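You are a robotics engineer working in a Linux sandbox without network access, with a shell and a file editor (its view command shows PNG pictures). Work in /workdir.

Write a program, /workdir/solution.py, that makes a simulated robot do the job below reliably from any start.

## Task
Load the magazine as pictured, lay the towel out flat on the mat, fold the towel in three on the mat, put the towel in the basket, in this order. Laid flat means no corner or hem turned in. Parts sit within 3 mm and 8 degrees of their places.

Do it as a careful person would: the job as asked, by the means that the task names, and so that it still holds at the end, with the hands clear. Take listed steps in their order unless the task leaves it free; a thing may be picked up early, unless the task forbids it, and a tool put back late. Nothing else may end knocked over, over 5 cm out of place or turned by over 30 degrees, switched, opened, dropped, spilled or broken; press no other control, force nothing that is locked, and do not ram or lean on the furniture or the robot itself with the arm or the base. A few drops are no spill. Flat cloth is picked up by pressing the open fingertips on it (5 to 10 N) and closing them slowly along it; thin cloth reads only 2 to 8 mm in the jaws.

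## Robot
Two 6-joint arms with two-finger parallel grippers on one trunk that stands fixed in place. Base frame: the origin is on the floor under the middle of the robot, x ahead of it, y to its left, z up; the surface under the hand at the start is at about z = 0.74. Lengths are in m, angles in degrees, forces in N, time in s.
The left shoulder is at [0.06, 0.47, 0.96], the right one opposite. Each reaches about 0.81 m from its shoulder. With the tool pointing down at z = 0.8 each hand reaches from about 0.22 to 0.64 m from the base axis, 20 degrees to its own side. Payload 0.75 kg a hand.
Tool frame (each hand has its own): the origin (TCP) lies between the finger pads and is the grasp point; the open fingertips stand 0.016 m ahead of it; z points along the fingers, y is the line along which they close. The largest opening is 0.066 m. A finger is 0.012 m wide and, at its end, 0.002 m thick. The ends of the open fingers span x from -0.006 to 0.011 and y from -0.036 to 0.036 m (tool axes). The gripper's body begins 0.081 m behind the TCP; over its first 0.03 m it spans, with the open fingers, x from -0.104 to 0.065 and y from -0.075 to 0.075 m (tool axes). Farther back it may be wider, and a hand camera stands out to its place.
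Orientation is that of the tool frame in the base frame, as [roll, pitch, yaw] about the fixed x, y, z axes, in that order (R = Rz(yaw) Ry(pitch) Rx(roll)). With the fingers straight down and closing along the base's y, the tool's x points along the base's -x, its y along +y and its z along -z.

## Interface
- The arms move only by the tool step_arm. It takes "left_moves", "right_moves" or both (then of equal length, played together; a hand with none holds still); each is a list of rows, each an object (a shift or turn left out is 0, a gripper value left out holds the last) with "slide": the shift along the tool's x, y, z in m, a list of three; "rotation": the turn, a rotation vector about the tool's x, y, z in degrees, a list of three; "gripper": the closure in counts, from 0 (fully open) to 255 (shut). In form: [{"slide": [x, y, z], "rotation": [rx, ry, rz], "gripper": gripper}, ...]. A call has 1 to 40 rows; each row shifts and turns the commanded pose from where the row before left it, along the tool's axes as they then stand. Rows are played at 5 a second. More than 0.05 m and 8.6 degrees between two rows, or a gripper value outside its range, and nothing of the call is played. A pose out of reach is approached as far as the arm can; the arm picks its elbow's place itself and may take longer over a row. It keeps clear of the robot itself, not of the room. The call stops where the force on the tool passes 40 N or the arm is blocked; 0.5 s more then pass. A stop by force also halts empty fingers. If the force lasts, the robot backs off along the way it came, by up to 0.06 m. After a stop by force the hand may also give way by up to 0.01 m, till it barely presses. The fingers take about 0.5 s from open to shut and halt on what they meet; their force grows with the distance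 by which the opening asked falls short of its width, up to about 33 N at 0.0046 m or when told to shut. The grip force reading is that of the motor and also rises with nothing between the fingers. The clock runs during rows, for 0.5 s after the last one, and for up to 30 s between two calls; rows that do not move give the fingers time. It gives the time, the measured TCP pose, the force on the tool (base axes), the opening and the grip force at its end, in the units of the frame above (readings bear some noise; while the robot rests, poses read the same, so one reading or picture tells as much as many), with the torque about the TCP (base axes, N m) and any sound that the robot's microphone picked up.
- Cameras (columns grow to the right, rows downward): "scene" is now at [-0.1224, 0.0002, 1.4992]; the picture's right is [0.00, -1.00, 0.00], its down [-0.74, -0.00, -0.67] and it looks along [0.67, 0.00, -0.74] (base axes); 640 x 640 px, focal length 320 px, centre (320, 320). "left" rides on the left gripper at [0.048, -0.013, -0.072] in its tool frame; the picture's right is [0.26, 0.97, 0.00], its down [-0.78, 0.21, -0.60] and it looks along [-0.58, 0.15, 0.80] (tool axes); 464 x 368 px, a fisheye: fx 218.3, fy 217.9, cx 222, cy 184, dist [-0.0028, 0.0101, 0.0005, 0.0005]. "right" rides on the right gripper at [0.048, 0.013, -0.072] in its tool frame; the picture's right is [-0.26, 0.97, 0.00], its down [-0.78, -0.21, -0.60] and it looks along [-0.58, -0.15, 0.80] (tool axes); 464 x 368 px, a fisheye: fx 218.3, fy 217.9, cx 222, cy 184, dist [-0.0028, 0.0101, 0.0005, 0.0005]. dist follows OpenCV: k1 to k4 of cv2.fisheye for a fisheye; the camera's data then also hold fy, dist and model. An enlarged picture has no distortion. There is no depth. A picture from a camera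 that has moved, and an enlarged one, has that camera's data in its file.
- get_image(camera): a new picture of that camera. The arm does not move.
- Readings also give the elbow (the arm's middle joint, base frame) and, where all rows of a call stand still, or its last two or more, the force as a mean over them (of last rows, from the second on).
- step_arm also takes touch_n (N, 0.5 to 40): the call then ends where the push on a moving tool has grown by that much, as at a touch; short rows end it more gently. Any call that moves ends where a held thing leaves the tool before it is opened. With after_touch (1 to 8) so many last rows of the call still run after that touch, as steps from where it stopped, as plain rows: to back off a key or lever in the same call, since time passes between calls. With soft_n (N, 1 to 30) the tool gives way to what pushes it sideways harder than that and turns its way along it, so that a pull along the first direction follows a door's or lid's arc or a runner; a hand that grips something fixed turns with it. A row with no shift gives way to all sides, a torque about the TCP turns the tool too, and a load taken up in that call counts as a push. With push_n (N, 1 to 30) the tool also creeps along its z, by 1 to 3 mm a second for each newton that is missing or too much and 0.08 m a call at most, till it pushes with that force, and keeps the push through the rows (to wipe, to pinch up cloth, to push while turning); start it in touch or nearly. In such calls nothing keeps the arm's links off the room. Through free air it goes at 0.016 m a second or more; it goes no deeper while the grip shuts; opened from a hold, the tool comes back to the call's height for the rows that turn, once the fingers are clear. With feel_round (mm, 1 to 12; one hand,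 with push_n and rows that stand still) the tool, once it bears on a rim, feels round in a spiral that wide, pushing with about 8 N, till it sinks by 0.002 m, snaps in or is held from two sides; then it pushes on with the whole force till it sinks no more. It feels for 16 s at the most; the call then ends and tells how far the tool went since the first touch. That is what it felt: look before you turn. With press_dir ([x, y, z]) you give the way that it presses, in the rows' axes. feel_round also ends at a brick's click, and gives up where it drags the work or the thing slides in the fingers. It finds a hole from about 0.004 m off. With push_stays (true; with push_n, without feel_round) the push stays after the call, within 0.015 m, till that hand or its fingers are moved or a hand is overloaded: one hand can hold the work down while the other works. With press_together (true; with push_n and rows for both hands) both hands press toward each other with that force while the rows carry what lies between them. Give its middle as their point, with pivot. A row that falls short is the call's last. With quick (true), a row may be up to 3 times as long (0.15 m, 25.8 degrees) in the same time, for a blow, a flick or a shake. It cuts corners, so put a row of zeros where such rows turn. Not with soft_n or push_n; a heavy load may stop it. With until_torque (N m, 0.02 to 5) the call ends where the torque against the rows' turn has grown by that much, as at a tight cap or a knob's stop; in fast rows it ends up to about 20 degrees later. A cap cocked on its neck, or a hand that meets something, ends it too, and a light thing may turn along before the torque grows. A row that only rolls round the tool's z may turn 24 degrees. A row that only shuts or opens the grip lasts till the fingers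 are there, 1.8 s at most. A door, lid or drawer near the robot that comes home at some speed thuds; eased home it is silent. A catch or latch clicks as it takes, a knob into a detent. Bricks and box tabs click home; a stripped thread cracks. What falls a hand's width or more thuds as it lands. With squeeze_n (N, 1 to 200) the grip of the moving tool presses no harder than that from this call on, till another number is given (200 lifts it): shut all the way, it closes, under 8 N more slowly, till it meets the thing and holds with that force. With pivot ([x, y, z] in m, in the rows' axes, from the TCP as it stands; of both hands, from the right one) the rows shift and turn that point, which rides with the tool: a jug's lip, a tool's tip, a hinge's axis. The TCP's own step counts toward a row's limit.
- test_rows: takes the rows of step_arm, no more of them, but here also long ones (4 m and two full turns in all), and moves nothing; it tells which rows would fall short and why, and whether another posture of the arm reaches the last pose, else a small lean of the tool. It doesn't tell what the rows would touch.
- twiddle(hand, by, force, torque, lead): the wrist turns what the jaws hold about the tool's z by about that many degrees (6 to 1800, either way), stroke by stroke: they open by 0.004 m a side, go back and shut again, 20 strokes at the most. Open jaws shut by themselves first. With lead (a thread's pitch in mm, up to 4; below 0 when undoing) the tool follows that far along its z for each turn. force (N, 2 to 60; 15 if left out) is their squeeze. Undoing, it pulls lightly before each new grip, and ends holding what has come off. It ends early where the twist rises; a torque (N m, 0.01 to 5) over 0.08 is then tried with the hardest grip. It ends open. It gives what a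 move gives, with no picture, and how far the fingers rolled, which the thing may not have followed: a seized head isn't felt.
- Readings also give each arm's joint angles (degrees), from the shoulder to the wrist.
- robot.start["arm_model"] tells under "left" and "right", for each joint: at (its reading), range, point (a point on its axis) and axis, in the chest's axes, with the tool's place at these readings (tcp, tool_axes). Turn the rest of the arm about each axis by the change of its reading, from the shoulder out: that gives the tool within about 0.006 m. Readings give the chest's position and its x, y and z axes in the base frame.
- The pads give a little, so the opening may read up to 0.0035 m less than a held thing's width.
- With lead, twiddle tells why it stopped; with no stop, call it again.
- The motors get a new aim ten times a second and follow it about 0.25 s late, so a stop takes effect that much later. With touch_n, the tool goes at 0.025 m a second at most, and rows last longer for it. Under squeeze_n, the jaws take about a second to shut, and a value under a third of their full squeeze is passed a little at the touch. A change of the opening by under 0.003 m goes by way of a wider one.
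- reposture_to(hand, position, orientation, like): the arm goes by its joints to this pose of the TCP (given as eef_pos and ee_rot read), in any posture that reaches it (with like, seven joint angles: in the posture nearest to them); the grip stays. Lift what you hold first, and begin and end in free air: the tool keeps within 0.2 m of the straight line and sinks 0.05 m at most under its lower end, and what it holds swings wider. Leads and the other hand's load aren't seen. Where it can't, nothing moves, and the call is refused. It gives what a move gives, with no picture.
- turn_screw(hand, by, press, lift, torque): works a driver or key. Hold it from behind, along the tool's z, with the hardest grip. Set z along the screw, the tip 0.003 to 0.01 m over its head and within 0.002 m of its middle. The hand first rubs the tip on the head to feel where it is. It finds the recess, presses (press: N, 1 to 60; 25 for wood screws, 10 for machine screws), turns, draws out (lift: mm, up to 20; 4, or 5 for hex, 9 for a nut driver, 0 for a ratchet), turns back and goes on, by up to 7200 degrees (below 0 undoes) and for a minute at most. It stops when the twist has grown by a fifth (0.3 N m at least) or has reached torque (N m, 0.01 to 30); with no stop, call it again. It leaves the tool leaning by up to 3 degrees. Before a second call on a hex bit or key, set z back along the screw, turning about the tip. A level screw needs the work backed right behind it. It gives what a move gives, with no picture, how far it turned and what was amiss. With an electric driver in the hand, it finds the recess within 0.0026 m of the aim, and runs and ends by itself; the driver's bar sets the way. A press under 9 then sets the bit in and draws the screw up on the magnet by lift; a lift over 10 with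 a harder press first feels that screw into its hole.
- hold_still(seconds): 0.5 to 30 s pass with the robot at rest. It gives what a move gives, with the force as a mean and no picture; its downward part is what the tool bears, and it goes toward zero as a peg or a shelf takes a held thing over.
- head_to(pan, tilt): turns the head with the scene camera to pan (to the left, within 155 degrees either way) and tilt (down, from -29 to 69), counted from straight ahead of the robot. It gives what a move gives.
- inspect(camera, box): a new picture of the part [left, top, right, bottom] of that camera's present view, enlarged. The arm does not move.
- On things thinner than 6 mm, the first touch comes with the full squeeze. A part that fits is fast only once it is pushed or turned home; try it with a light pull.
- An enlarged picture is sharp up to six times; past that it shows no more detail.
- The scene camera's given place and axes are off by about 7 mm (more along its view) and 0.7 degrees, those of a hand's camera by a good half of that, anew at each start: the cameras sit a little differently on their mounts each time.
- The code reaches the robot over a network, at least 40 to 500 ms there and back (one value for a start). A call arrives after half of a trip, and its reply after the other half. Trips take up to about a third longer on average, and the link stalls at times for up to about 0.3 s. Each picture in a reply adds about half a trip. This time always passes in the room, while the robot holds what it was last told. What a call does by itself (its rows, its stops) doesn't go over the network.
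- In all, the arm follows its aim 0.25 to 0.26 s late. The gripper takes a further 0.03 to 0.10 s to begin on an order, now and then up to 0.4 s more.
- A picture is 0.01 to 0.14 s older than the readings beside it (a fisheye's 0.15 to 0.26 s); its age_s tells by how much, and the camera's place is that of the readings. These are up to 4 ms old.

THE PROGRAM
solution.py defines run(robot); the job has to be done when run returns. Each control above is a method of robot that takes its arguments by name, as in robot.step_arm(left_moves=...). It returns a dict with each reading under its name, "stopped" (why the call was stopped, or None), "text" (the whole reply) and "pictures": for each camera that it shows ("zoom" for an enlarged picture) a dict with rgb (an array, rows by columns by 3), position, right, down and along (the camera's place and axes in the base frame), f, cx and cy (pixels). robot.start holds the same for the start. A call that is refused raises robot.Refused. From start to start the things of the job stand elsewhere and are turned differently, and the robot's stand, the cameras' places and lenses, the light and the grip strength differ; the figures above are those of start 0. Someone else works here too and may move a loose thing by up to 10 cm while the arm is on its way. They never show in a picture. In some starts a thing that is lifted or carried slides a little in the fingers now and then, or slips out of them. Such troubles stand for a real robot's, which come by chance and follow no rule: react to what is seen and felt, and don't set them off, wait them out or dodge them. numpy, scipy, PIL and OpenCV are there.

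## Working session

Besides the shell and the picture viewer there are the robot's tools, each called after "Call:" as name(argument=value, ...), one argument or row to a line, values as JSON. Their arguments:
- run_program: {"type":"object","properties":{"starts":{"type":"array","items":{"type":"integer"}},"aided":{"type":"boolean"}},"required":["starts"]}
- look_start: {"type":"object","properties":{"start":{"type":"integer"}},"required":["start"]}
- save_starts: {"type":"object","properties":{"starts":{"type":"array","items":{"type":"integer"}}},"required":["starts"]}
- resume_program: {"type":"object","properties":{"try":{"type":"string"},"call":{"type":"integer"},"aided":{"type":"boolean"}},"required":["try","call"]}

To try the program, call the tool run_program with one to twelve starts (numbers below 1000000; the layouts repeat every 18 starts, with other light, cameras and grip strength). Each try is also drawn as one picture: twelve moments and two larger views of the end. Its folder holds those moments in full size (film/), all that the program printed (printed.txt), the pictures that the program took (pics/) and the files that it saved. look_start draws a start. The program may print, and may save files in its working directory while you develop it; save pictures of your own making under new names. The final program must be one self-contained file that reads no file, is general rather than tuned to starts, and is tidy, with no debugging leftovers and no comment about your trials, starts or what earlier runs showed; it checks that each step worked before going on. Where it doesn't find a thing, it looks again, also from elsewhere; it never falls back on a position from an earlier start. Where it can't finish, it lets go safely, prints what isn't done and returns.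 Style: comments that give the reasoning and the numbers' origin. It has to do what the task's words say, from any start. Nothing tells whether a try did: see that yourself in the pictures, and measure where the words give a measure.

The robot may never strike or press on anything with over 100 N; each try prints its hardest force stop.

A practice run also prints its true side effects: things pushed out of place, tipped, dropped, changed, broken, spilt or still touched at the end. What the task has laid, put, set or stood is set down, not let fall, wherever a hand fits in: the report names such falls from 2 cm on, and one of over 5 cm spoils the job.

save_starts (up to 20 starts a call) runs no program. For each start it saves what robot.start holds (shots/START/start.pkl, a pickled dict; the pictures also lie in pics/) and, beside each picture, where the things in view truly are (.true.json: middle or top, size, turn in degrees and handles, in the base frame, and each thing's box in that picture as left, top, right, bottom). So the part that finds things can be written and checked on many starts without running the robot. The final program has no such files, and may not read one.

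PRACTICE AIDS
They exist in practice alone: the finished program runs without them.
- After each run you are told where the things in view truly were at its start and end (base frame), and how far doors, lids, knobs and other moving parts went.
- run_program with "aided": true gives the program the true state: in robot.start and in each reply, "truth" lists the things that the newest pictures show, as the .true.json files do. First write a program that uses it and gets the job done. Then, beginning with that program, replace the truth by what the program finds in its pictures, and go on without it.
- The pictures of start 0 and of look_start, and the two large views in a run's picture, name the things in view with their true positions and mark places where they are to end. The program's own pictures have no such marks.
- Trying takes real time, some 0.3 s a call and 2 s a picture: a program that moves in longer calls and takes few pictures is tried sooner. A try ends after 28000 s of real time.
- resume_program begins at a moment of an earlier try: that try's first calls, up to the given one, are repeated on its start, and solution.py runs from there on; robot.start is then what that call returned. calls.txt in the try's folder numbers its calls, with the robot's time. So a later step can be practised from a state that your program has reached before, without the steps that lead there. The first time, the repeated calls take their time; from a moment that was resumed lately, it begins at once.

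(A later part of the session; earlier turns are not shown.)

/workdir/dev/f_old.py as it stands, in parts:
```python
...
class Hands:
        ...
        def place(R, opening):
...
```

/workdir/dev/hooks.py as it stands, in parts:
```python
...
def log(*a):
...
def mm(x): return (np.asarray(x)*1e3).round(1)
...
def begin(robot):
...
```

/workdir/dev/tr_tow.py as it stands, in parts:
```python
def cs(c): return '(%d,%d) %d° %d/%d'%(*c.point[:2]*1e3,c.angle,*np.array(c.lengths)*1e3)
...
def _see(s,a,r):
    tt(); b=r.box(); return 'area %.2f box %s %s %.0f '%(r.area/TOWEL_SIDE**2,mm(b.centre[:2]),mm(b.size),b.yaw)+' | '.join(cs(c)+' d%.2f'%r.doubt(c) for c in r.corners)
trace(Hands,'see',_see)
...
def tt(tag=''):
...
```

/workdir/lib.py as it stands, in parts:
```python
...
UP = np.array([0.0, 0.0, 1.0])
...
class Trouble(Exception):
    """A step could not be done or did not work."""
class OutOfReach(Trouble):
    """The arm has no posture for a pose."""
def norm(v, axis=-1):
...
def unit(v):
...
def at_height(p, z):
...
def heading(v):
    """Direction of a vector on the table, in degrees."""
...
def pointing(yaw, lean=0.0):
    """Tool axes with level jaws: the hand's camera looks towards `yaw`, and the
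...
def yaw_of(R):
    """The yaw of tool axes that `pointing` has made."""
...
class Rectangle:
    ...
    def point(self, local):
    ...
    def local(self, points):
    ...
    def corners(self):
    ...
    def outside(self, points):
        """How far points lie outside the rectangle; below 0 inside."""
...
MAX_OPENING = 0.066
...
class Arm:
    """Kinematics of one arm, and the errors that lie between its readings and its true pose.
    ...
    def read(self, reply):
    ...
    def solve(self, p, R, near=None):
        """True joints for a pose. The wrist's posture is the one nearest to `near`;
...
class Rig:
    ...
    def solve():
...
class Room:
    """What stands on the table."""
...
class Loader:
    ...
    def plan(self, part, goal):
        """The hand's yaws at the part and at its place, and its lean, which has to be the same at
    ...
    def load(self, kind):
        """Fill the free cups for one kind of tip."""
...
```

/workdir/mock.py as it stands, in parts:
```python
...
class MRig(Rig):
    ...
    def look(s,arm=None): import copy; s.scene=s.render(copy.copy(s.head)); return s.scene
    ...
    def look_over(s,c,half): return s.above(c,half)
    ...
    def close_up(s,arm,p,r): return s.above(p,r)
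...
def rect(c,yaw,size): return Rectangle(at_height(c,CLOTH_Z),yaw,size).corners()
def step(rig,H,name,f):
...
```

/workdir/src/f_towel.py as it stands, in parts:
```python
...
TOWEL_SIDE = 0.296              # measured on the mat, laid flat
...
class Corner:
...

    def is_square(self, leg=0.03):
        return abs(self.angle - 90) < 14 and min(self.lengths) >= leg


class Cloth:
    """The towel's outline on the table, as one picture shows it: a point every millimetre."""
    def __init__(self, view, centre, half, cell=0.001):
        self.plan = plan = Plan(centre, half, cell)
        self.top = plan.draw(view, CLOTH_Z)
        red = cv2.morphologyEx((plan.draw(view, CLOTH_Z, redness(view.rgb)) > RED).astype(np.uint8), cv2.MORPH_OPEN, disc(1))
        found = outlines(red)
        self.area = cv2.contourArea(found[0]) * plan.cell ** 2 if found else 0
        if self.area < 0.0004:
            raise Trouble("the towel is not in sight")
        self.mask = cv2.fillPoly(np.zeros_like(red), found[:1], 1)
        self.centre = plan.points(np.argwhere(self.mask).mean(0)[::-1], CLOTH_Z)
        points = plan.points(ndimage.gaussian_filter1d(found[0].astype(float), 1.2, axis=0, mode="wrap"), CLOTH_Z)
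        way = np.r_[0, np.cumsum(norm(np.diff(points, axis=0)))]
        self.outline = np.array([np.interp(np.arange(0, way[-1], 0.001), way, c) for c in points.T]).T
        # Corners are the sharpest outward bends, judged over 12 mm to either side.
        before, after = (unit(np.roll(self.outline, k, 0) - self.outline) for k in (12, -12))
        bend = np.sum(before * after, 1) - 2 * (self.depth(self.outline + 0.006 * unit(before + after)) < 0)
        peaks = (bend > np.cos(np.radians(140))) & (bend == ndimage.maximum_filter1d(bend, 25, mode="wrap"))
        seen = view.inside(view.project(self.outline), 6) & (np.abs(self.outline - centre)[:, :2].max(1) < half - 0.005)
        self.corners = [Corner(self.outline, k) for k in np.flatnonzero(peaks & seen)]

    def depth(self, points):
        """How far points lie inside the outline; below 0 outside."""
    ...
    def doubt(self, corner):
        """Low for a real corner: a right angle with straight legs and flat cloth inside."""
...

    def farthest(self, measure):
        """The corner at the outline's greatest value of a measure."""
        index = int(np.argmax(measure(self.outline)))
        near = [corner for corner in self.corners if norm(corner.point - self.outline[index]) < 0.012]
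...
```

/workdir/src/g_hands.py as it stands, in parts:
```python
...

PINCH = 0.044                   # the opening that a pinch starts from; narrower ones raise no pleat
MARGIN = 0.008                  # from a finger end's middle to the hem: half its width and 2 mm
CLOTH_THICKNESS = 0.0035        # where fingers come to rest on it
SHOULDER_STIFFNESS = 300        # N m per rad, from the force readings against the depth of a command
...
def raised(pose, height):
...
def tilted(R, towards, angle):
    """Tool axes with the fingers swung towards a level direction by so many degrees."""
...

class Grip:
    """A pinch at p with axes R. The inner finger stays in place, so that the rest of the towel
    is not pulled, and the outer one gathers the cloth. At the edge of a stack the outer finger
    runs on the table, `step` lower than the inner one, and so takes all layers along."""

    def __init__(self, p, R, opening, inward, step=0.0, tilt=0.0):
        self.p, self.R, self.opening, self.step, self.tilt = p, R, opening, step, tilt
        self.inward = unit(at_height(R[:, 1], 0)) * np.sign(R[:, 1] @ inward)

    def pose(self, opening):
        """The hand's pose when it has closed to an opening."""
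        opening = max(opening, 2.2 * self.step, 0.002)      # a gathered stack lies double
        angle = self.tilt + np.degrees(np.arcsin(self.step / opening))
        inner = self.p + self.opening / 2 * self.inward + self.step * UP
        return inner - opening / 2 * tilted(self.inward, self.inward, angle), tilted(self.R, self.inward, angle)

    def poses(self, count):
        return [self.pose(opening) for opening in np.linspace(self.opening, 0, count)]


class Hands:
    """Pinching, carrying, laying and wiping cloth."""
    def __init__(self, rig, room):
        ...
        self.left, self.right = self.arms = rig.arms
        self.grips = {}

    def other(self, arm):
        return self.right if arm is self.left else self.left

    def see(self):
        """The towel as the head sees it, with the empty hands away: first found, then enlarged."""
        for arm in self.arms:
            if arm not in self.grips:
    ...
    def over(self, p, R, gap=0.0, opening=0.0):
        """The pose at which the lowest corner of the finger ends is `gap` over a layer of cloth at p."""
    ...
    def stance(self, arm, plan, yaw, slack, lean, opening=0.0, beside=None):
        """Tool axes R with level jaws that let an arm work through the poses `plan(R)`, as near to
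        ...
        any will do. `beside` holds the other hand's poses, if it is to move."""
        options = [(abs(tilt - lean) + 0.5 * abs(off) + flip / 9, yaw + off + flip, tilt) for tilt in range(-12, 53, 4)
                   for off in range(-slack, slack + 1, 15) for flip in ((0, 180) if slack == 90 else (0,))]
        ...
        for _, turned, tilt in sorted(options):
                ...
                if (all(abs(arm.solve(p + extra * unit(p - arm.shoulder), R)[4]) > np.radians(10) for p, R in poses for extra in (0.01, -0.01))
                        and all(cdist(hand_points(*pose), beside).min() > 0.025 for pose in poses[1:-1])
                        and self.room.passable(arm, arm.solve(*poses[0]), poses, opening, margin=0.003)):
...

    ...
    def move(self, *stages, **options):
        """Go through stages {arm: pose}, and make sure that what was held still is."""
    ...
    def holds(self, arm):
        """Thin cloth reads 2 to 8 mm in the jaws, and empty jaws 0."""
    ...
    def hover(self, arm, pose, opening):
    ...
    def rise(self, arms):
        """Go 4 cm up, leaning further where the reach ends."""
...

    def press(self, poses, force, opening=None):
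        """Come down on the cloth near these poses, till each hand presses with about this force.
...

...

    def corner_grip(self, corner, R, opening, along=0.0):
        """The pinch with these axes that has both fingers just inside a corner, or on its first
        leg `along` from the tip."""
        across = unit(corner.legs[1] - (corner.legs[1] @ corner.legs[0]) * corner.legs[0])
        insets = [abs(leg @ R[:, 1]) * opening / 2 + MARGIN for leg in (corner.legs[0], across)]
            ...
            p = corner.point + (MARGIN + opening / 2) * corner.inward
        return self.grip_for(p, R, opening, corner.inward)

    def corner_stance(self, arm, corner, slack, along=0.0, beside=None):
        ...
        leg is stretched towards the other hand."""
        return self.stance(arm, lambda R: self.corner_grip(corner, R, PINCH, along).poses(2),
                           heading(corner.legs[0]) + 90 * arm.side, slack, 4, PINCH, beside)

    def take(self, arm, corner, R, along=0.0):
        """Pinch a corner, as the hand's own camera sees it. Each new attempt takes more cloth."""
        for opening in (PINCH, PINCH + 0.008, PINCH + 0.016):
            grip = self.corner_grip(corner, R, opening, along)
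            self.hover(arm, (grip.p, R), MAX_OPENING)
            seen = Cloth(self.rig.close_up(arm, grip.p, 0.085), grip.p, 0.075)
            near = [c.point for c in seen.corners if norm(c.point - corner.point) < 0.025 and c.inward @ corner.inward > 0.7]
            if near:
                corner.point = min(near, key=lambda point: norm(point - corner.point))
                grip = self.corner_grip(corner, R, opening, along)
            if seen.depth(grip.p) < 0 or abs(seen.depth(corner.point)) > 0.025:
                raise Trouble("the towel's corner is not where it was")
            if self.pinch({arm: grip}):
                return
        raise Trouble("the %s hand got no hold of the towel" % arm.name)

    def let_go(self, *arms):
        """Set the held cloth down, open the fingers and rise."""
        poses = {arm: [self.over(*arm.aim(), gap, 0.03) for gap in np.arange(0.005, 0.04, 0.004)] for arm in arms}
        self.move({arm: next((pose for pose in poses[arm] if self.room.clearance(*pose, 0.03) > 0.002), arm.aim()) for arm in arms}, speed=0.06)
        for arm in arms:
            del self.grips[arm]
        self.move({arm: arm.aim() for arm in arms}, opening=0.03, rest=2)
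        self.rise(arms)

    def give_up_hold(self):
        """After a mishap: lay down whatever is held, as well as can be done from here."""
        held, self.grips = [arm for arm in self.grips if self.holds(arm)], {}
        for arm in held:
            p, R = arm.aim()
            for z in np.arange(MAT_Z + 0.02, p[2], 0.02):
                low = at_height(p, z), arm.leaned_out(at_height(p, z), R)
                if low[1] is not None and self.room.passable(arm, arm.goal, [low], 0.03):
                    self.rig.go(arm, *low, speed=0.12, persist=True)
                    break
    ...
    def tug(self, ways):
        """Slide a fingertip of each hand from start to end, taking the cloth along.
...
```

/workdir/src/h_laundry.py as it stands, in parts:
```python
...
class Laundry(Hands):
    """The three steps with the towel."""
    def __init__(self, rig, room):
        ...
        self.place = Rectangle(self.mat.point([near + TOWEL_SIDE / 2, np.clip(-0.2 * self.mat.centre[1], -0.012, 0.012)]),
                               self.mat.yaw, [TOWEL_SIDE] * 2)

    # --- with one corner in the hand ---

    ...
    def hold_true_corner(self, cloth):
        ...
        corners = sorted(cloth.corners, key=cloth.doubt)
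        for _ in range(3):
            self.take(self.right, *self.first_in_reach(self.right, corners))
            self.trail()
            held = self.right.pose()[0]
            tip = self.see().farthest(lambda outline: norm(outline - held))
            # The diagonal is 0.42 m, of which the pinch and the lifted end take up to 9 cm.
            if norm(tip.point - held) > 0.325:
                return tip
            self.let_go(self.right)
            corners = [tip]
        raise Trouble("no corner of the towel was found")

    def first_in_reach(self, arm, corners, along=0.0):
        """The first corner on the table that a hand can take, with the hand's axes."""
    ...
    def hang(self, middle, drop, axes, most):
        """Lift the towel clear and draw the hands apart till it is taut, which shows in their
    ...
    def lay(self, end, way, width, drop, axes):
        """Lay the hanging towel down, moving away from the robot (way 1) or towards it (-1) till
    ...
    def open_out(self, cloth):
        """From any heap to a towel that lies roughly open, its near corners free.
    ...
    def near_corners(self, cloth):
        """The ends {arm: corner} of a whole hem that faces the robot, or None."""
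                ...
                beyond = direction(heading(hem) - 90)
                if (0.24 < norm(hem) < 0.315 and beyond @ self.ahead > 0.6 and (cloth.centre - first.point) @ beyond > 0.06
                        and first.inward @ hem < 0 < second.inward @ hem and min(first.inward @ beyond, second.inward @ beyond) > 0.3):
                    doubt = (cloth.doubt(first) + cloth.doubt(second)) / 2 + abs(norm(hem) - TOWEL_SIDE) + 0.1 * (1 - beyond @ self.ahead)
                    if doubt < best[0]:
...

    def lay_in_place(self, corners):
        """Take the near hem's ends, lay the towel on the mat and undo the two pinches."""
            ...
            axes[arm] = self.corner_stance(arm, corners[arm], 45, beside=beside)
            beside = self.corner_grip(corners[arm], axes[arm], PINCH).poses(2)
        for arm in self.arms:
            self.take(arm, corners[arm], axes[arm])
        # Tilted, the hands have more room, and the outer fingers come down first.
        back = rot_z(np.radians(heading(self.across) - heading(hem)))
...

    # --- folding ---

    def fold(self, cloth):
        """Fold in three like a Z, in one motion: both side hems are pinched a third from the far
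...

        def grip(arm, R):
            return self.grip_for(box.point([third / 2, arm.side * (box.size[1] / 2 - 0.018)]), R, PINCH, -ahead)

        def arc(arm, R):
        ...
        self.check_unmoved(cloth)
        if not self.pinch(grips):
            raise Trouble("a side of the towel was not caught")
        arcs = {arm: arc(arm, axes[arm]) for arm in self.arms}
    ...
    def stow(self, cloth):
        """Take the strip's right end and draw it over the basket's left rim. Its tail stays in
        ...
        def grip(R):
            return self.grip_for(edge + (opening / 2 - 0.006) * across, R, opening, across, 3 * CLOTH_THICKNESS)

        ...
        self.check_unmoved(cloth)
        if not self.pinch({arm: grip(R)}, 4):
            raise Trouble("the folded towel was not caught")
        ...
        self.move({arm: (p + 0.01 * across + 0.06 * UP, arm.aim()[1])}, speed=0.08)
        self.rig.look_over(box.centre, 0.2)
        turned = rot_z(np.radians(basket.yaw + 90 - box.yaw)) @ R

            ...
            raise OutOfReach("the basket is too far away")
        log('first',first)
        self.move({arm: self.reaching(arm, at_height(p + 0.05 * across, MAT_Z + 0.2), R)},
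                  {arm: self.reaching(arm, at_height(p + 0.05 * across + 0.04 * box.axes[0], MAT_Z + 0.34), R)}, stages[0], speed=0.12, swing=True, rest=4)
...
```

View /workdir/m.png

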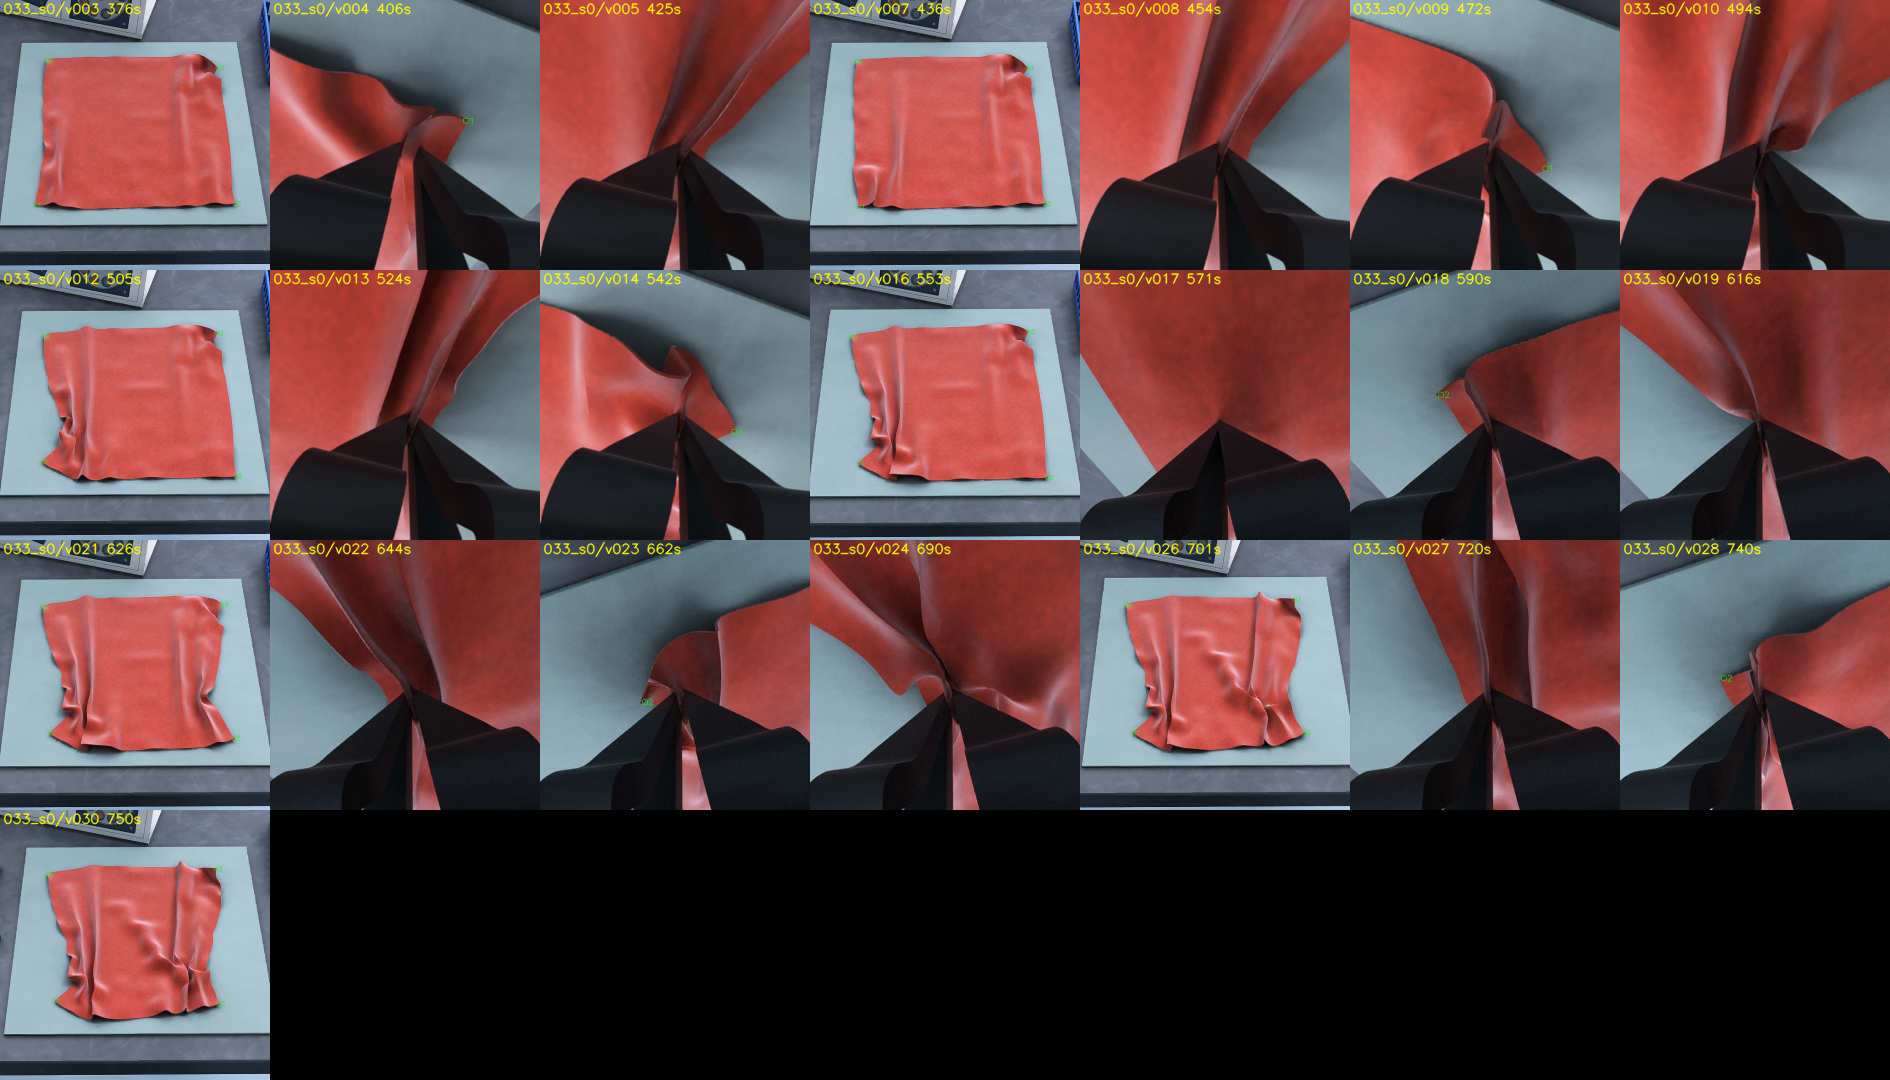

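```bash
cd /workdir && cat mock.py mk.sh | cut -c1-220; grep -l "slipped" runs/*/log.txt; cat > t22.py <<'E'
import pickle,numpy as np
from lib import *
st=pickle.load(open('shots/0/start.pkl','rb'))
a=Arm('right',st); print(np.degrees(a.limits).round())
for p in ([0.456,-0.115,0.7475],[0.49,-0.15,0.7475],[0.49,-0.15,0.80]):
  for lean in (-4,4,12,20,28,36):
    try: print(p,lean,np.degrees(a.solve(np.array(p),pointing(0,lean))).round())
    except OutOfReach as e: print(p,lean,e)
E
python3 t22.py
```

```text
import sys,traceback,time
from dv import *
import lib; lib.log=lib.tt=lambda *a:None
class MRig(Rig):
    def __init__(s,k):
        st=pickle.load(open('shots/%d/start.pkl'%k,'rb'))
        class R0: start=st
        Rig.__init__(s,R0); s.head=View(st['pictures']['scene']); s.scene=s.head; s.poly=None; s.t=0; s.minclear=9; s.notes=[]
        for a in s.arms: a.goal=a.solve(*parked(a)); a.joints=a.goal.copy()
    def play(s,steps,persist=False):
        for st in steps:
            for a,(j,o) in st.items():
                p,R=a.pose_of(j)
                if abs(j[4])<np.radians(5) and np.abs(j-a.goal)[3]>0.08: s.notes.append('sing '+a.name[0]+' '+[f.name for f in traceback.extract_stack()][-4])
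                a.goal=j; a.joints=j.copy()
                if o is not None: a.opening=max(o,0.002)
                low=0.006*abs(R[2,0])+(a.opening/2)*abs(R[2,1])
                if p[2]-low<MAT_Z+0.0035:
                    try: a.joints=a.solve(at_height(p,MAT_Z+0.0035+low),R,j)
                    except OutOfReach: pass
                c=s.room.clearance(p,R,a.opening)
                if c<-0.002: s.notes.append('hit %s %s %.0f'%(a.name[0],[f.name for f in traceback.extract_stack()][-4],c*1e3//5*5))
            d=cdist(hand_points(*s.left.aim())[::2],hand_points(*s.right.aim())[::2]).min()
            if d<0.012: s.notes.append('hands '+[f.name for f in traceback.extract_stack()][-4])
        s.t+=len(steps)*0.2+0.8
    def render(s,v):
        v.rgb=np.full((640,640,3),120,np.uint8); P=np.array(s.poly); P=np.vstack([np.linspace(a,b,20) for a,b in zip(P,np.roll(P,-1,0))])
        cv2.fillPoly(v.rgb,[(v.project(P)*16).astype(np.int32)],(200,60,50),cv2.LINE_AA,4); return v
    def look(s,arm=None): import copy; s.scene=s.render(copy.copy(s.head)); return s.scene
    def above(s,c,half):
        return s.render(View(dict(rgb=np.zeros((2,2,3)),position=at_height(c,MAT_Z+1),right=[0,-1,0],down=[-1,0,0],along=[0,0,-1],f=300/half,cx=320,cy=320)))
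    def look_over(s,c,half): return s.above(c,half)
    def look_at(s,p): return None
    def close_up(s,arm,p,r): return s.above(p,r)
def make(k):
    T=start_truth(k); g=lambda n:[t for t in T if t['name']==n]
    mat=Rectangle(g('mat')[0]['top'],0,[.36,.36]); room=Room.__new__(Room); room.mat=mat; room.posts=[]
    rig=MRig(k); room.card=Rectangle(mat.centre+[0.21,0.15,0],0,[0,0.42]); room.magazine=Magazine(mat.centre[0]+0.07,mat.centre[1]+0.288,0); b=g('basket')[0]; room.basket=Rectangle(at_height(b.get('top',b.get('centre')),
    room.posts=[(room.magazine.centre,0.062,TABLE_Z+0.05,0)]
    rig.room=room; return rig,Laundry(rig,room),g
def rect(c,yaw,size): return Rectangle(at_height(c,CLOTH_Z),yaw,size).corners()
def step(rig,H,name,f):
    t=rig.t; c=time.time()
    try: f()
    except Trouble as e:
        rig.notes.append('%s: %s %s'%(name,e,[f.name for f in traceback.extract_tb(e.__traceback__)][2:5])); H.give_up_hold()
    return '%s %.0f/%.0f'%(name,rig.t-t,time.time()-c)
if __name__=='__main__':
  for k in map(int,sys.argv[1].split(',')):
    rig,H,g=make(k); out=[]; tw=np.array(np.mean(g('towel')[0]['own_corners'],0)); rng=np.random.default_rng(k)
    rig.poly=rect(tw,rng.uniform(0,90),[.17,.17]); t0,l0=H.trail,H.lay_away; n=[0]
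    def trail():
        t0(); A=at_height(H.right.aim()[0],CLOTH_Z); d=direction(90+rng.uniform(0,20)); e=np.cross(UP,d); rig.poly=[A-0.02*d,A+0.26*d+0.09*e,A+0.35*d,A+0.26*d-0.09*e]
    def lay_away(*a):
        l0(*a); A,Q=[at_height(x.aim()[0],CLOTH_Z) for x in (H.right,H.left)]; n[0]+=1
        if n[0]%2: rig.poly=[A,Q,(A+Q)/2-[0.225,0,0]]
        else: rig.poly=rect((A+Q)/2-[0.135,0,0],rng.uniform(-10,10),[.29,.29])
    H.trail,H.lay_away=trail,lay_away
    out.append(step(rig,H,'open',lambda:H.open_out(H.see())))
    out.append(step(rig,H,'place',lambda:H.lay_in_place(H.near_corners(H.see()))) if n[0]==2 else '')
    rig.poly=rect(H.place.centre,1,[.296,.275]); out.append(step(rig,H,'smooth',lambda:H.smooth(H.see())))
    rig.poly=rect(H.place.centre,1,[.296,.296]); out.append(step(rig,H,'fold',lambda:H.fold(H.see())))
    rig.poly=rect(H.place.point([-0.095,0]),1,[.115,.296]); out.append(step(rig,H,'stow',lambda:H.stow(H.see())))
    print(k,H.mat.centre[:2],' '.join(out),sorted(set(rig.notes)),flush=True)
#!/bin/bash
cd /workdir; (python3 mock.py 0,1,2,3,4,5,6,7,8 > o1.txt 2>&1 & python3 mock.py 9,10,11,12,13,14,15,16,17 > o2.txt 2>&1; wait); cat o1.txt o2.txt | cut -c1-${1:-420}
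[[-175.  175.]
 [-104.   70.]
 [  23.  178.]
 [-175.  175.]
 [-105.  126.]
 [-175.  175.]]
[0.456, -0.115, 0.7475] -4 [41. 53. 63.  3. 67. 39.]
[0.456, -0.115, 0.7475] 4 [43. 48. 72. -3. 57. 45.]
[0.456, -0.115, 0.7475] 12 [ 45.  45.  80. -12.  47.  52.]
[0.456, -0.115, 0.7475] 20 [ 48.  43.  86. -23.  40.  64.]
[0.456, -0.115, 0.7475] 28 [ 50.  42.  91. -39.  35.  81.]
[0.456, -0.115, 0.7475] 36 [ 53.  42.  96. -59.  33. 101.]
[0.49, -0.15, 0.7475] -4 [36. 54. 61.  2. 69. 35.]
[0.49, -0.15, 0.7475] 4 [37. 49. 71. -3. 57. 39.]
[0.49, -0.15, 0.7475] 12 [ 40.  45.  79. -10.  47.  46.]
[0.49, -0.15, 0.7475] 20 [ 42.  43.  86. -22.  38.  57.]
[0.49, -0.15, 0.7475] 28 [ 44.  41.  92. -39.  31.  75.]
[0.49, -0.15, 0.7475] 36 [ 46.  41.  97. -61.  29.  98.]
[0.49, -0.15, 0.8] -4 [36. 49. 59.  2. 75. 35.]
[0.49, -0.15, 0.8] 4 [37. 44. 70. -3. 63. 39.]
[0.49, -0.15, 0.8] 12 [ 40.  40.  78. -10.  53.  45.]
[0.49, -0.15, 0.8] 20 [ 42.  37.  86. -19.  44.  54.]
[0.49, -0.15, 0.8] 28 [ 44.  35.  92. -33.  37.  68.]
[0.49, -0.15, 0.8] 36 [ 46.  34.  97. -52.  33.  87.]
```

```bash
cd /workdir && python3 - <<'E'
s=open('src/g_hands.py').read()
def rep(a,b,cnt=1):
    global s
    assert s.count(a)>=1,a
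    s=s.replace(a,b)
rep('''PINCH = 0.044                   # the opening that a pinch starts from; narrower ones raise no pleat
''','''PINCH = 0.040                   # the opening that a pinch starts from: enough to raise a pleat
TILT = 3                        # degrees, twice the hands' error, so that the outer finger surely bears
''')
a=s.index('class Grip:'); b=s.index('    def poses(self, count)')
s=s[:a]+'''class Grip:
    """A pinch at p with axes R. The inner finger stays in place, so that the rest of the towel
    is not pulled, and the outer one gathers the cloth, tilted a little so that it bears.
    `ramp` is the slope that the mat's edge adds. At the edge of a stack the outer finger runs on
    the mat, `step` lower than the inner one, and so takes all layers along."""

    def __init__(self, p, R, opening, inward, tilt=0.0, ramp=0.0, step=0.0):
        self.p, self.R, self.opening, self.inward = p, R, opening, inward
        self.tilt, self.ramp, self.step = tilt, ramp, step

    def pose(self, opening):
        """The hand's pose when it has closed to an opening."""
        opening = max(opening, 2.2 * self.step, 0.002)      # a gathered stack lies double
        angle = self.tilt + np.degrees(self.ramp + np.arcsin(self.step / opening))
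        inner = self.p + self.opening / 2 * self.inward + (self.step + opening * np.radians(self.tilt)) * UP
        return inner - opening / 2 * tilted(self.inward, self.inward, angle), tilted(self.R, self.inward, angle)

'''+s[b:]
rep("        self.grips = {}\n\n    def other","        self.grips = {}             # by the arms that hold cloth\n        self.slack = {}             # how far each hand last stood over its aim in free air\n\n    def other")
rep("abs(tilt - lean) + 0.5 * abs(off) + flip / 9","abs(tilt - lean) + abs(off) * (0.5 if slack == 90 else 1) + flip / 9")
rep(".min() > 0.025 for pose in poses[1:-1])",".min() > 0.018 for pose in poses[1:-1])")
a=s.index('    def press(self'); b=s.index('    def corner_grip(')
s=s[:a]+'''    def shortfall(self, arm, force):
        """How much deeper a hand must be sent to press with this force. The force readings are
        mostly friction, but a soft arm presses by staying behind its aim."""
        p, aim = arm.pose()[0], arm.aim()[0]
        return force * norm((aim - arm.shoulder)[:2]) ** 2 / SHOULDER_STIFFNESS + self.slack[arm] - (p - aim)[2]

    def press(self, poses, force, opening=None, start=0.008):
        """Come down on the cloth from `start` over these poses, till each hand presses with this
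        force. Returns how far over the poses the aims must lie for that."""
        heights = dict.fromkeys(poses, start)
        self.move({arm: raised(pose, start) for arm, pose in poses.items()}, speed=0.08, opening=opening, rest=1)
        self.slack = {arm: np.clip((arm.pose()[0] - arm.aim()[0])[2], -0.002, 0.002) for arm in poses}
        for _ in range(12):
            missing = {arm: self.shortfall(arm, force) for arm in poses}
            # 4 mm over the expected top, a hand that is behind has not necessarily met anything.
            going = [arm for arm in poses if missing[arm] > (0.0007 if heights[arm] < 0.004 else -0.002)]
            if not going:
                return {arm: heights[arm] - missing[arm] for arm in poses}
            for arm in going:
                heights[arm] -= np.clip(missing[arm] + 0.001, 0.002, 0.005)
            self.move({arm: raised(pose, heights[arm]) for arm, pose in poses.items()}, speed=0.03, rest=1)
        raise Trouble("the fingers met nothing")

    def grip_for(self, p, R, opening, inward, tilt=TILT, step=0.0):
        inward = unit(at_height(R[:, 1], 0)) * np.sign(R[:, 1] @ inward)
        inner, outer = (self.over(p + sign * opening / 2 * inward, R, -CLOTH_THICKNESS if step else 0)[0][2] for sign in (1, -1))
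        return Grip(at_height(p, inner), R, opening, inward, tilt, (inner - outer) / opening, step)

    def pinch(self, grips, force=5, start=0.008):
        """From over the cloth: press the finger ends on it, close them along it, and lift 2 cm."""
        opening = max(grip.opening for grip in grips.values())
        heights = self.press({arm: grip.pose(grip.opening) for arm, grip in grips.items()}, force, opening, start)
        for done in (3, 6, 9):
            self.move(*[{arm: raised(grip.poses(10)[k], heights[arm]) for arm, grip in grips.items()} for k in (done - 2, done - 1, done)],
                      opening=opening * (1 - done / 9), rows=1, rest=2 if done == 9 else 1)
            for arm in grips:       # ease off where gathered cloth lifts the fingers
                heights[arm] += max(-self.shortfall(arm, force) - 0.002, 0)
        self.move({arm: raised(grip.pose(0), max(heights[arm], 0) + 0.02) for arm, grip in grips.items()}, speed=0.06, rest=1)
        self.grips.update({arm: grip for arm, grip in grips.items() if self.holds(arm)})
        return all(arm in self.grips for arm in grips)

'''+s[b:]
rep("def corner_grip(self, corner, R, opening, along=0.0):","def corner_grip(self, corner, R, along=0.0, attempt=0):")
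rep('''leg `along` from the tip."""
''','''leg `along` from the tip. Each new attempt takes more cloth and is tilted more."""
        opening = PINCH + 0.006 * attempt
''')
rep("return self.grip_for(p, R, opening, corner.inward)","return self.grip_for(p, R, opening, corner.inward, TILT + attempt)")
rep("lambda R: self.corner_grip(corner, R, PINCH, along).poses(2),","lambda R: self.corner_grip(corner, R, along).poses(2) + self.corner_grip(corner, R, along, 2).poses(2),")
a=s.index('    def take(self'); b=s.index('    def let_go(')
s=s[:a]+'''    def take(self, arm, corner, R, along=0.0):
        """Pinch a corner, as the hand's own camera sees it."""
        for attempt in range(3):
            grip = self.corner_grip(corner, R, along, attempt)
            self.hover(arm, grip.pose(grip.opening), MAX_OPENING)
            seen = Cloth(self.rig.close_up(arm, grip.p, 0.085), grip.p, 0.075)
            near = [c.point for c in seen.corners if norm(c.point - corner.point) < 0.025 and c.inward @ corner.inward > 0.7]
            if near:
                corner.point = min(near, key=lambda point: norm(point - corner.point))
                grip = self.corner_grip(corner, R, along, attempt)
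            if seen.depth(grip.p) < 0 or abs(seen.depth(corner.point)) > 0.025:
                raise Trouble("the towel's corner is not where it was")
            if self.pinch({arm: grip}):
                return
        raise Trouble("the %s hand got no hold of the towel" % arm.name)

    def take_anywhere(self, arm, cloth):
        """Pinch a heap that offers no corner, from a height that allows for many layers."""
        places = cloth.outline[::20] + 0.04 * unit(cloth.centre - cloth.outline[::20])
        for p in sorted(places[cloth.depth(places) > 0.02], key=lambda p: norm(p - arm.shoulder)):
            def grip(R):
                return self.grip_for(p, R, 0.056, cloth.centre - p)

            try:
                R = self.stance(arm, lambda R: grip(R).poses(2), heading(p - arm.shoulder), 90, 4, 0.056)
            except OutOfReach:
                continue
            self.hover(arm, raised(grip(R).pose(0.056), 0.03), MAX_OPENING)
            if self.pinch({arm: grip(R)}, start=0.03):
                return
            raise Trouble("the %s hand got no hold of the towel" % arm.name)
        raise OutOfReach("the towel is out of the %s hand's reach" % arm.name)

'''+s[b:]
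open('src/g_hands.py','w').write(s)

s=open('src/h_laundry.py').read()
rep('''                               self.mat.yaw, [TOWEL_SIDE] * 2)
''','''                               self.mat.yaw, [TOWEL_SIDE] * 2)
        self.tried = []             # where heaps have shown corners that were taken in vain
''')
rep('''        for _ in range(3):
            self.take(self.right, *self.first_in_reach(self.right, corners))
''','''        for _ in range(3):
            try:
                choice = self.first_in_reach(self.right, [c for c in corners if all(norm(c.point - p) > 0.015 for p in self.tried)])
            except OutOfReach:
                self.take_anywhere(self.right, self.see())
            else:
                self.tried.append(choice[0].point)
                self.take(self.right, *choice)
            self.tried = []
''')
rep("if (0.24 < norm(hem) < 0.315","if (0.21 < norm(hem) < 0.315")
rep("+ abs(norm(hem) - TOWEL_SIDE) +","+ 1.5 * abs(norm(hem) - TOWEL_SIDE) +")
rep("beside = self.corner_grip(corners[arm], axes[arm], PINCH).poses(2)","beside = self.corner_grip(corners[arm], axes[arm]).poses(2)")
a=s.index("        # Tilted, the hands have more room"); b=s.index("    # --- folding ---")
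s=s[:a]+'''        # Each hand turns its piece of the hem towards the other. Tilted, they have more room.
        axes = {arm: tilted(pointing(yaw_of(axes[arm]) + heading(-arm.side * self.across) - heading(corners[arm].legs[0])),
                            -arm.side * self.across, 18) for arm in self.arms}
        width = self.hang(self.place.centre, 0.29, axes, 0.24)
        end = self.place.point([-TOWEL_SIDE / 2 + MARGIN, 0])
        self.lay(end, -1, width, 0.29, axes)

        def stage(half, gap, opening=0.04):
            """With the outer fingers `half` from the hem's middle, and `gap` over the cloth."""
            return {arm: self.over(end + arm.side * (half - opening / 2) * self.across, arm.aim()[1], gap, opening) for arm in self.arms}

        # A pleat that fell outwards would bury its corner. So the inner fingers go out of the way,
        # and the outer ones push the pleats over inwards, press on them and draw them out.
        half = width / 2
        self.move(stage(half - 0.002, 0.003, 0), speed=0.04)
        self.grips = {}
        self.move(stage(half + 0.002, 0.004), opening=0.04, rows=4, rest=1)
        self.move(stage(half + 0.002, 0.009), stage(half - 0.012, 0.008), speed=0.04)
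        heights = self.press(stage(half - 0.013, 0), 3)
        self.move({arm: raised(pose, heights[arm]) for arm, pose in stage(TOWEL_SIDE / 2 - 0.004, 0).items()}, speed=0.03, rest=1)
        self.rise(self.arms)

    def smooth(self, cloth, done):
        """Pull the towel taut where it is narrowest, across or lengthwise, on a line that is not
        among those `done`. Returns whether there was one."""
        box = cloth.box()
        outline, lines = box.local(cloth.outline), []
        for axis in (0, 1):
            for station in np.linspace(-1, 1, 13) * (box.size[1 - axis] / 2 - 0.018):
                hems = outline[np.abs(outline[:, 1 - axis] - station) < 0.002, axis]
                if len(hems) and TOWEL_SIDE - np.ptp(hems) > 0.008 and all(a != axis or abs(s - station) > 0.03 for a, s in done):
                    lines.append((np.ptp(hems), axis, station, hems.min(), hems.max()))
        for _, axis, station, low, high in sorted(lines):
            middle, along = box.centre + station * box.axes[1 - axis], box.axes[axis]
            # The box has grown by half of what it lacks on either side when the towel is flat.
            ways = [(middle + (hem - sign * 0.012) * along, middle + sign * (TOWEL_SIDE / 2 - 0.008) * along)
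                    for sign, hem in ((1, high), (-1, low))]
            try:
                self.tug(dict(zip(self.arms if axis == 1 or station > 0 else self.arms[::-1], ways)))
            except OutOfReach:
                continue
            done.append((axis, station))
            return True
        return False

'''+s[b:]
rep('''        def grip(arm, R):
            return self.grip_for(box.point([third / 2, arm.side * (box.size[1] / 2 - 0.018)]), R, PINCH, -ahead)
''','''        def grip(arm, R, tilt=TILT):
            return self.grip_for(box.point([third / 2, arm.side * (box.size[1] / 2 - 0.018)]), R, PINCH, -ahead, tilt)
''')
rep('''        if not self.pinch(grips):
''','''        if not (self.pinch(grips) or self.pinch({arm: grip(arm, axes[arm], 2 * TILT) for arm in self.arms if arm not in self.grips})):
''')
rep("R, opening, across, 3 * CLOTH_THICKNESS)","R, opening, across, 0, 3 * CLOTH_THICKNESS)")
rep("if not self.pinch({arm: grip(R)}, 4):","if not self.pinch({arm: grip(R)}, 2):")
rep("        log('first',first)\n","")
rep("        self.rig.look_over(box.centre, 0.2)\n","")
open('src/h_laundry.py','w').write(s)

s=open('src/f_towel.py').read()
rep('''        self.area = cv2.contourArea(found[0]) * plan.cell ** 2 if found else 0
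        if self.area < 0.0004:''','''        self.share = cv2.contourArea(found[0]) * (plan.cell / TOWEL_SIDE) ** 2 if found else 0     # of the flat towel's area
        if self.share < 0.005:''')
rep('''    def is_square(self, leg=0.03):
        return abs(self.angle - 90) < 14 and min(self.lengths) >= leg

''','')
s=s.replace("return self\n\n\n\nclass","return self\n\n\nclass").replace("return self\n\nclass","return self\n\n\nclass")
rep('''    def farthest(self''','''    def hems(self):
        """The distances between the outline's four outermost points, and the diagonals as sides."""
        box = self.box()
        tips = self.outline[np.argmax(self.outline @ (box.corners() - box.centre).T, axis=0)]
        return norm(tips - np.roll(tips, 1, 0)), norm(tips[:2] - tips[2:]) / np.sqrt(2)

    def farthest(self''')
open('src/f_towel.py','w').write(s)
s=open('dev/tr_tow.py').read()
rep("r.area/TOWEL_SIDE**2","r.share")
rep("+' | '.join(cs(c)+' d%.2f'%r.doubt(c) for c in r.corners)","+(str([mm(x).round() for x in r.hems()]) if r.share>0.8 else '')+' | '.join(cs(c)+' d%.2f'%r.doubt(c) for c in r.corners)")
s+='''
_m0=Hands.move
def _mv(s,*a,**k):
    import sys; f=sys._getframe(1); who=f.f_code.co_name
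    r=_m0(s,*a,**k)
    if who=='pinch' and 'rows' in k and f.f_locals['force']<3:
        log('  close',[(x.name[0],mm(x.opening),mm(x.pose()[0]-x.aim()[0]),x.force) for x in a[0]])
    if who=='pinch' and 'rows' not in k and f.f_locals['force']<3: s.rig.close_up(s.right,s.right.pose()[0],0.08)
    if who=='lay_in_place':
        for x in s.arms: s.rig.close_up(x,x.pose()[0]+[0,0.02*x.side,0],0.06)
        tt('release')
    return r
Hands.move=_mv
'''
open('dev/tr_tow.py','w').write(s)
s=open('mock.py').read()
rep("H.smooth(H.see())","H.smooth(H.see(),[])")
rep("    rig.poly=rect(H.place.centre,1,[.296,.296])","    rig.poly=rect(H.place.centre,1,[.275,.296]); out.append(step(rig,H,'smooth',lambda:H.smooth(H.see(),[])))\n    rig.poly=rect(H.place.centre,1,[.296,.296])")
open('mock.py','w').write(s)
E
cat > dev/e24.py <<'E'
def main(robot):
    rig,mat=begin(robot); rig.look(); room=Room(rig,mat); H=Laundry(rig,room); last=None; lays=0; done=[]
    for k in range(16):
        try:
            cl=H.see(); cs_=cl.share>0.5 and H.near_corners(cl); log('ROUND',k,'call',rig.robot.n,last,cs_ and [cs(c) for c in cs_.values()])
            if rig.reply['time_s']>900: return
            if last in ('fold','stow') and cl.share<0.46 and mat.outside(cl.centre)<0: last='stow'; H.stow(cl); H.see(); return
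            if last=='stow': return
            if cl.share>0.84 and last in ('lay','smooth'):
                if cl.share<0.97 and len(done)<3 and H.smooth(cl,done): last='smooth'; continue
                if cl.hems()[0].min()>0.278 or lays>=2: last='fold'; H.fold(cl); continue
            if cs_ and not (last=='lay' and cl.share<0.8): last='lay'; done=[]; lays+=1; H.lay_in_place(cs_)
            else: last='open'; H.open_out(cl)
        except Trouble as e:
            import traceback; log('TROUBLE',repr(e),[f.name for f in traceback.extract_tb(e.__traceback__)][1:]); H.give_up_hold()
E
./build.sh dev/tr_tow.py dev/e24.py && time ./mk.sh 300
```

```text
undefined STATE 2167
0 [ 0.52  -0.025] open 106/2 place 73/1 smooth 30/0 smooth 29/0 fold 40/1 stow 45/0 []
1 [ 0.42  -0.025] open 121/1 place 75/1 smooth 29/0 smooth 29/0 fold 39/1 stow 47/1 []
2 [ 0.47  -0.175] open 111/1 place 77/1 smooth 29/0 smooth 29/0 fold 41/1 stow 48/0 ['sing r hover']
3 [ 0.47  -0.075] open 110/1 place 75/1 smooth 30/0 smooth 29/0 fold 39/1 stow 47/1 []
4 [0.52  0.025] open 111/1 place 74/1 smooth 28/0 smooth 30/0 fold 40/1 stow 47/0 []
5 [ 0.42  -0.125] open 113/2 place 77/1 smooth 31/0 smooth 30/0 fold 39/1 stow 46/0 []
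6 [ 0.42  -0.125] open 109/2 place 77/1 smooth 30/0 smooth 29/0 fold 39/1 stow 46/1 []
7 [ 0.42  -0.025] open 116/1 place 75/1 smooth 29/0 smooth 29/0 fold 39/1 stow 46/1 []
8 [ 0.42  -0.125] open 109/1 place 76/1 smooth 30/0 smooth 29/0 fold 39/1 stow 47/1 []
9 [ 0.47  -0.025] open 118/2 place 74/1 smooth 28/0 smooth 29/0 fold 39/1 stow 47/1 []
10 [ 0.42  -0.025] open 117/1 place 75/1 smooth 29/0 smooth 29/0 fold 39/1 stow 47/1 []
11 [ 0.42  -0.025] open 120/1 place 75/1 smooth 30/0 smooth 30/0 fold 39/1 stow 46/0 []
12 [ 0.57  -0.075] open 107/2 place 74/1 smooth 29/0 smooth 30/0 fold 41/1 stow 44/0 []
13 [ 0.42  -0.125] open 110/1 place 77/1 smooth 30/0 smooth 29/0 fold 39/1 stow 47/1 []
14 [ 0.42  -0.125] open 107/1 place 77/1 smooth 30/0 smooth 29/0 fold 39/1 stow 47/1 []
15 [ 0.52  -0.025] open 104/1 place 74/1 smooth 28/0 smooth 29/0 fold 40/1 stow 46/1 []
16 [ 0.47  -0.075] open 103/1 place 74/1 smooth 30/0 smooth 29/0 fold 39/1 stow 46/0 []
17 [ 0.42  -0.125] open 112/1 place 77/1 smooth 30/0 smooth 29/0 fold 39/1 stow 46/1 []
real	0m37.302s
user	1m11.184s
sys	0m2.623s
```

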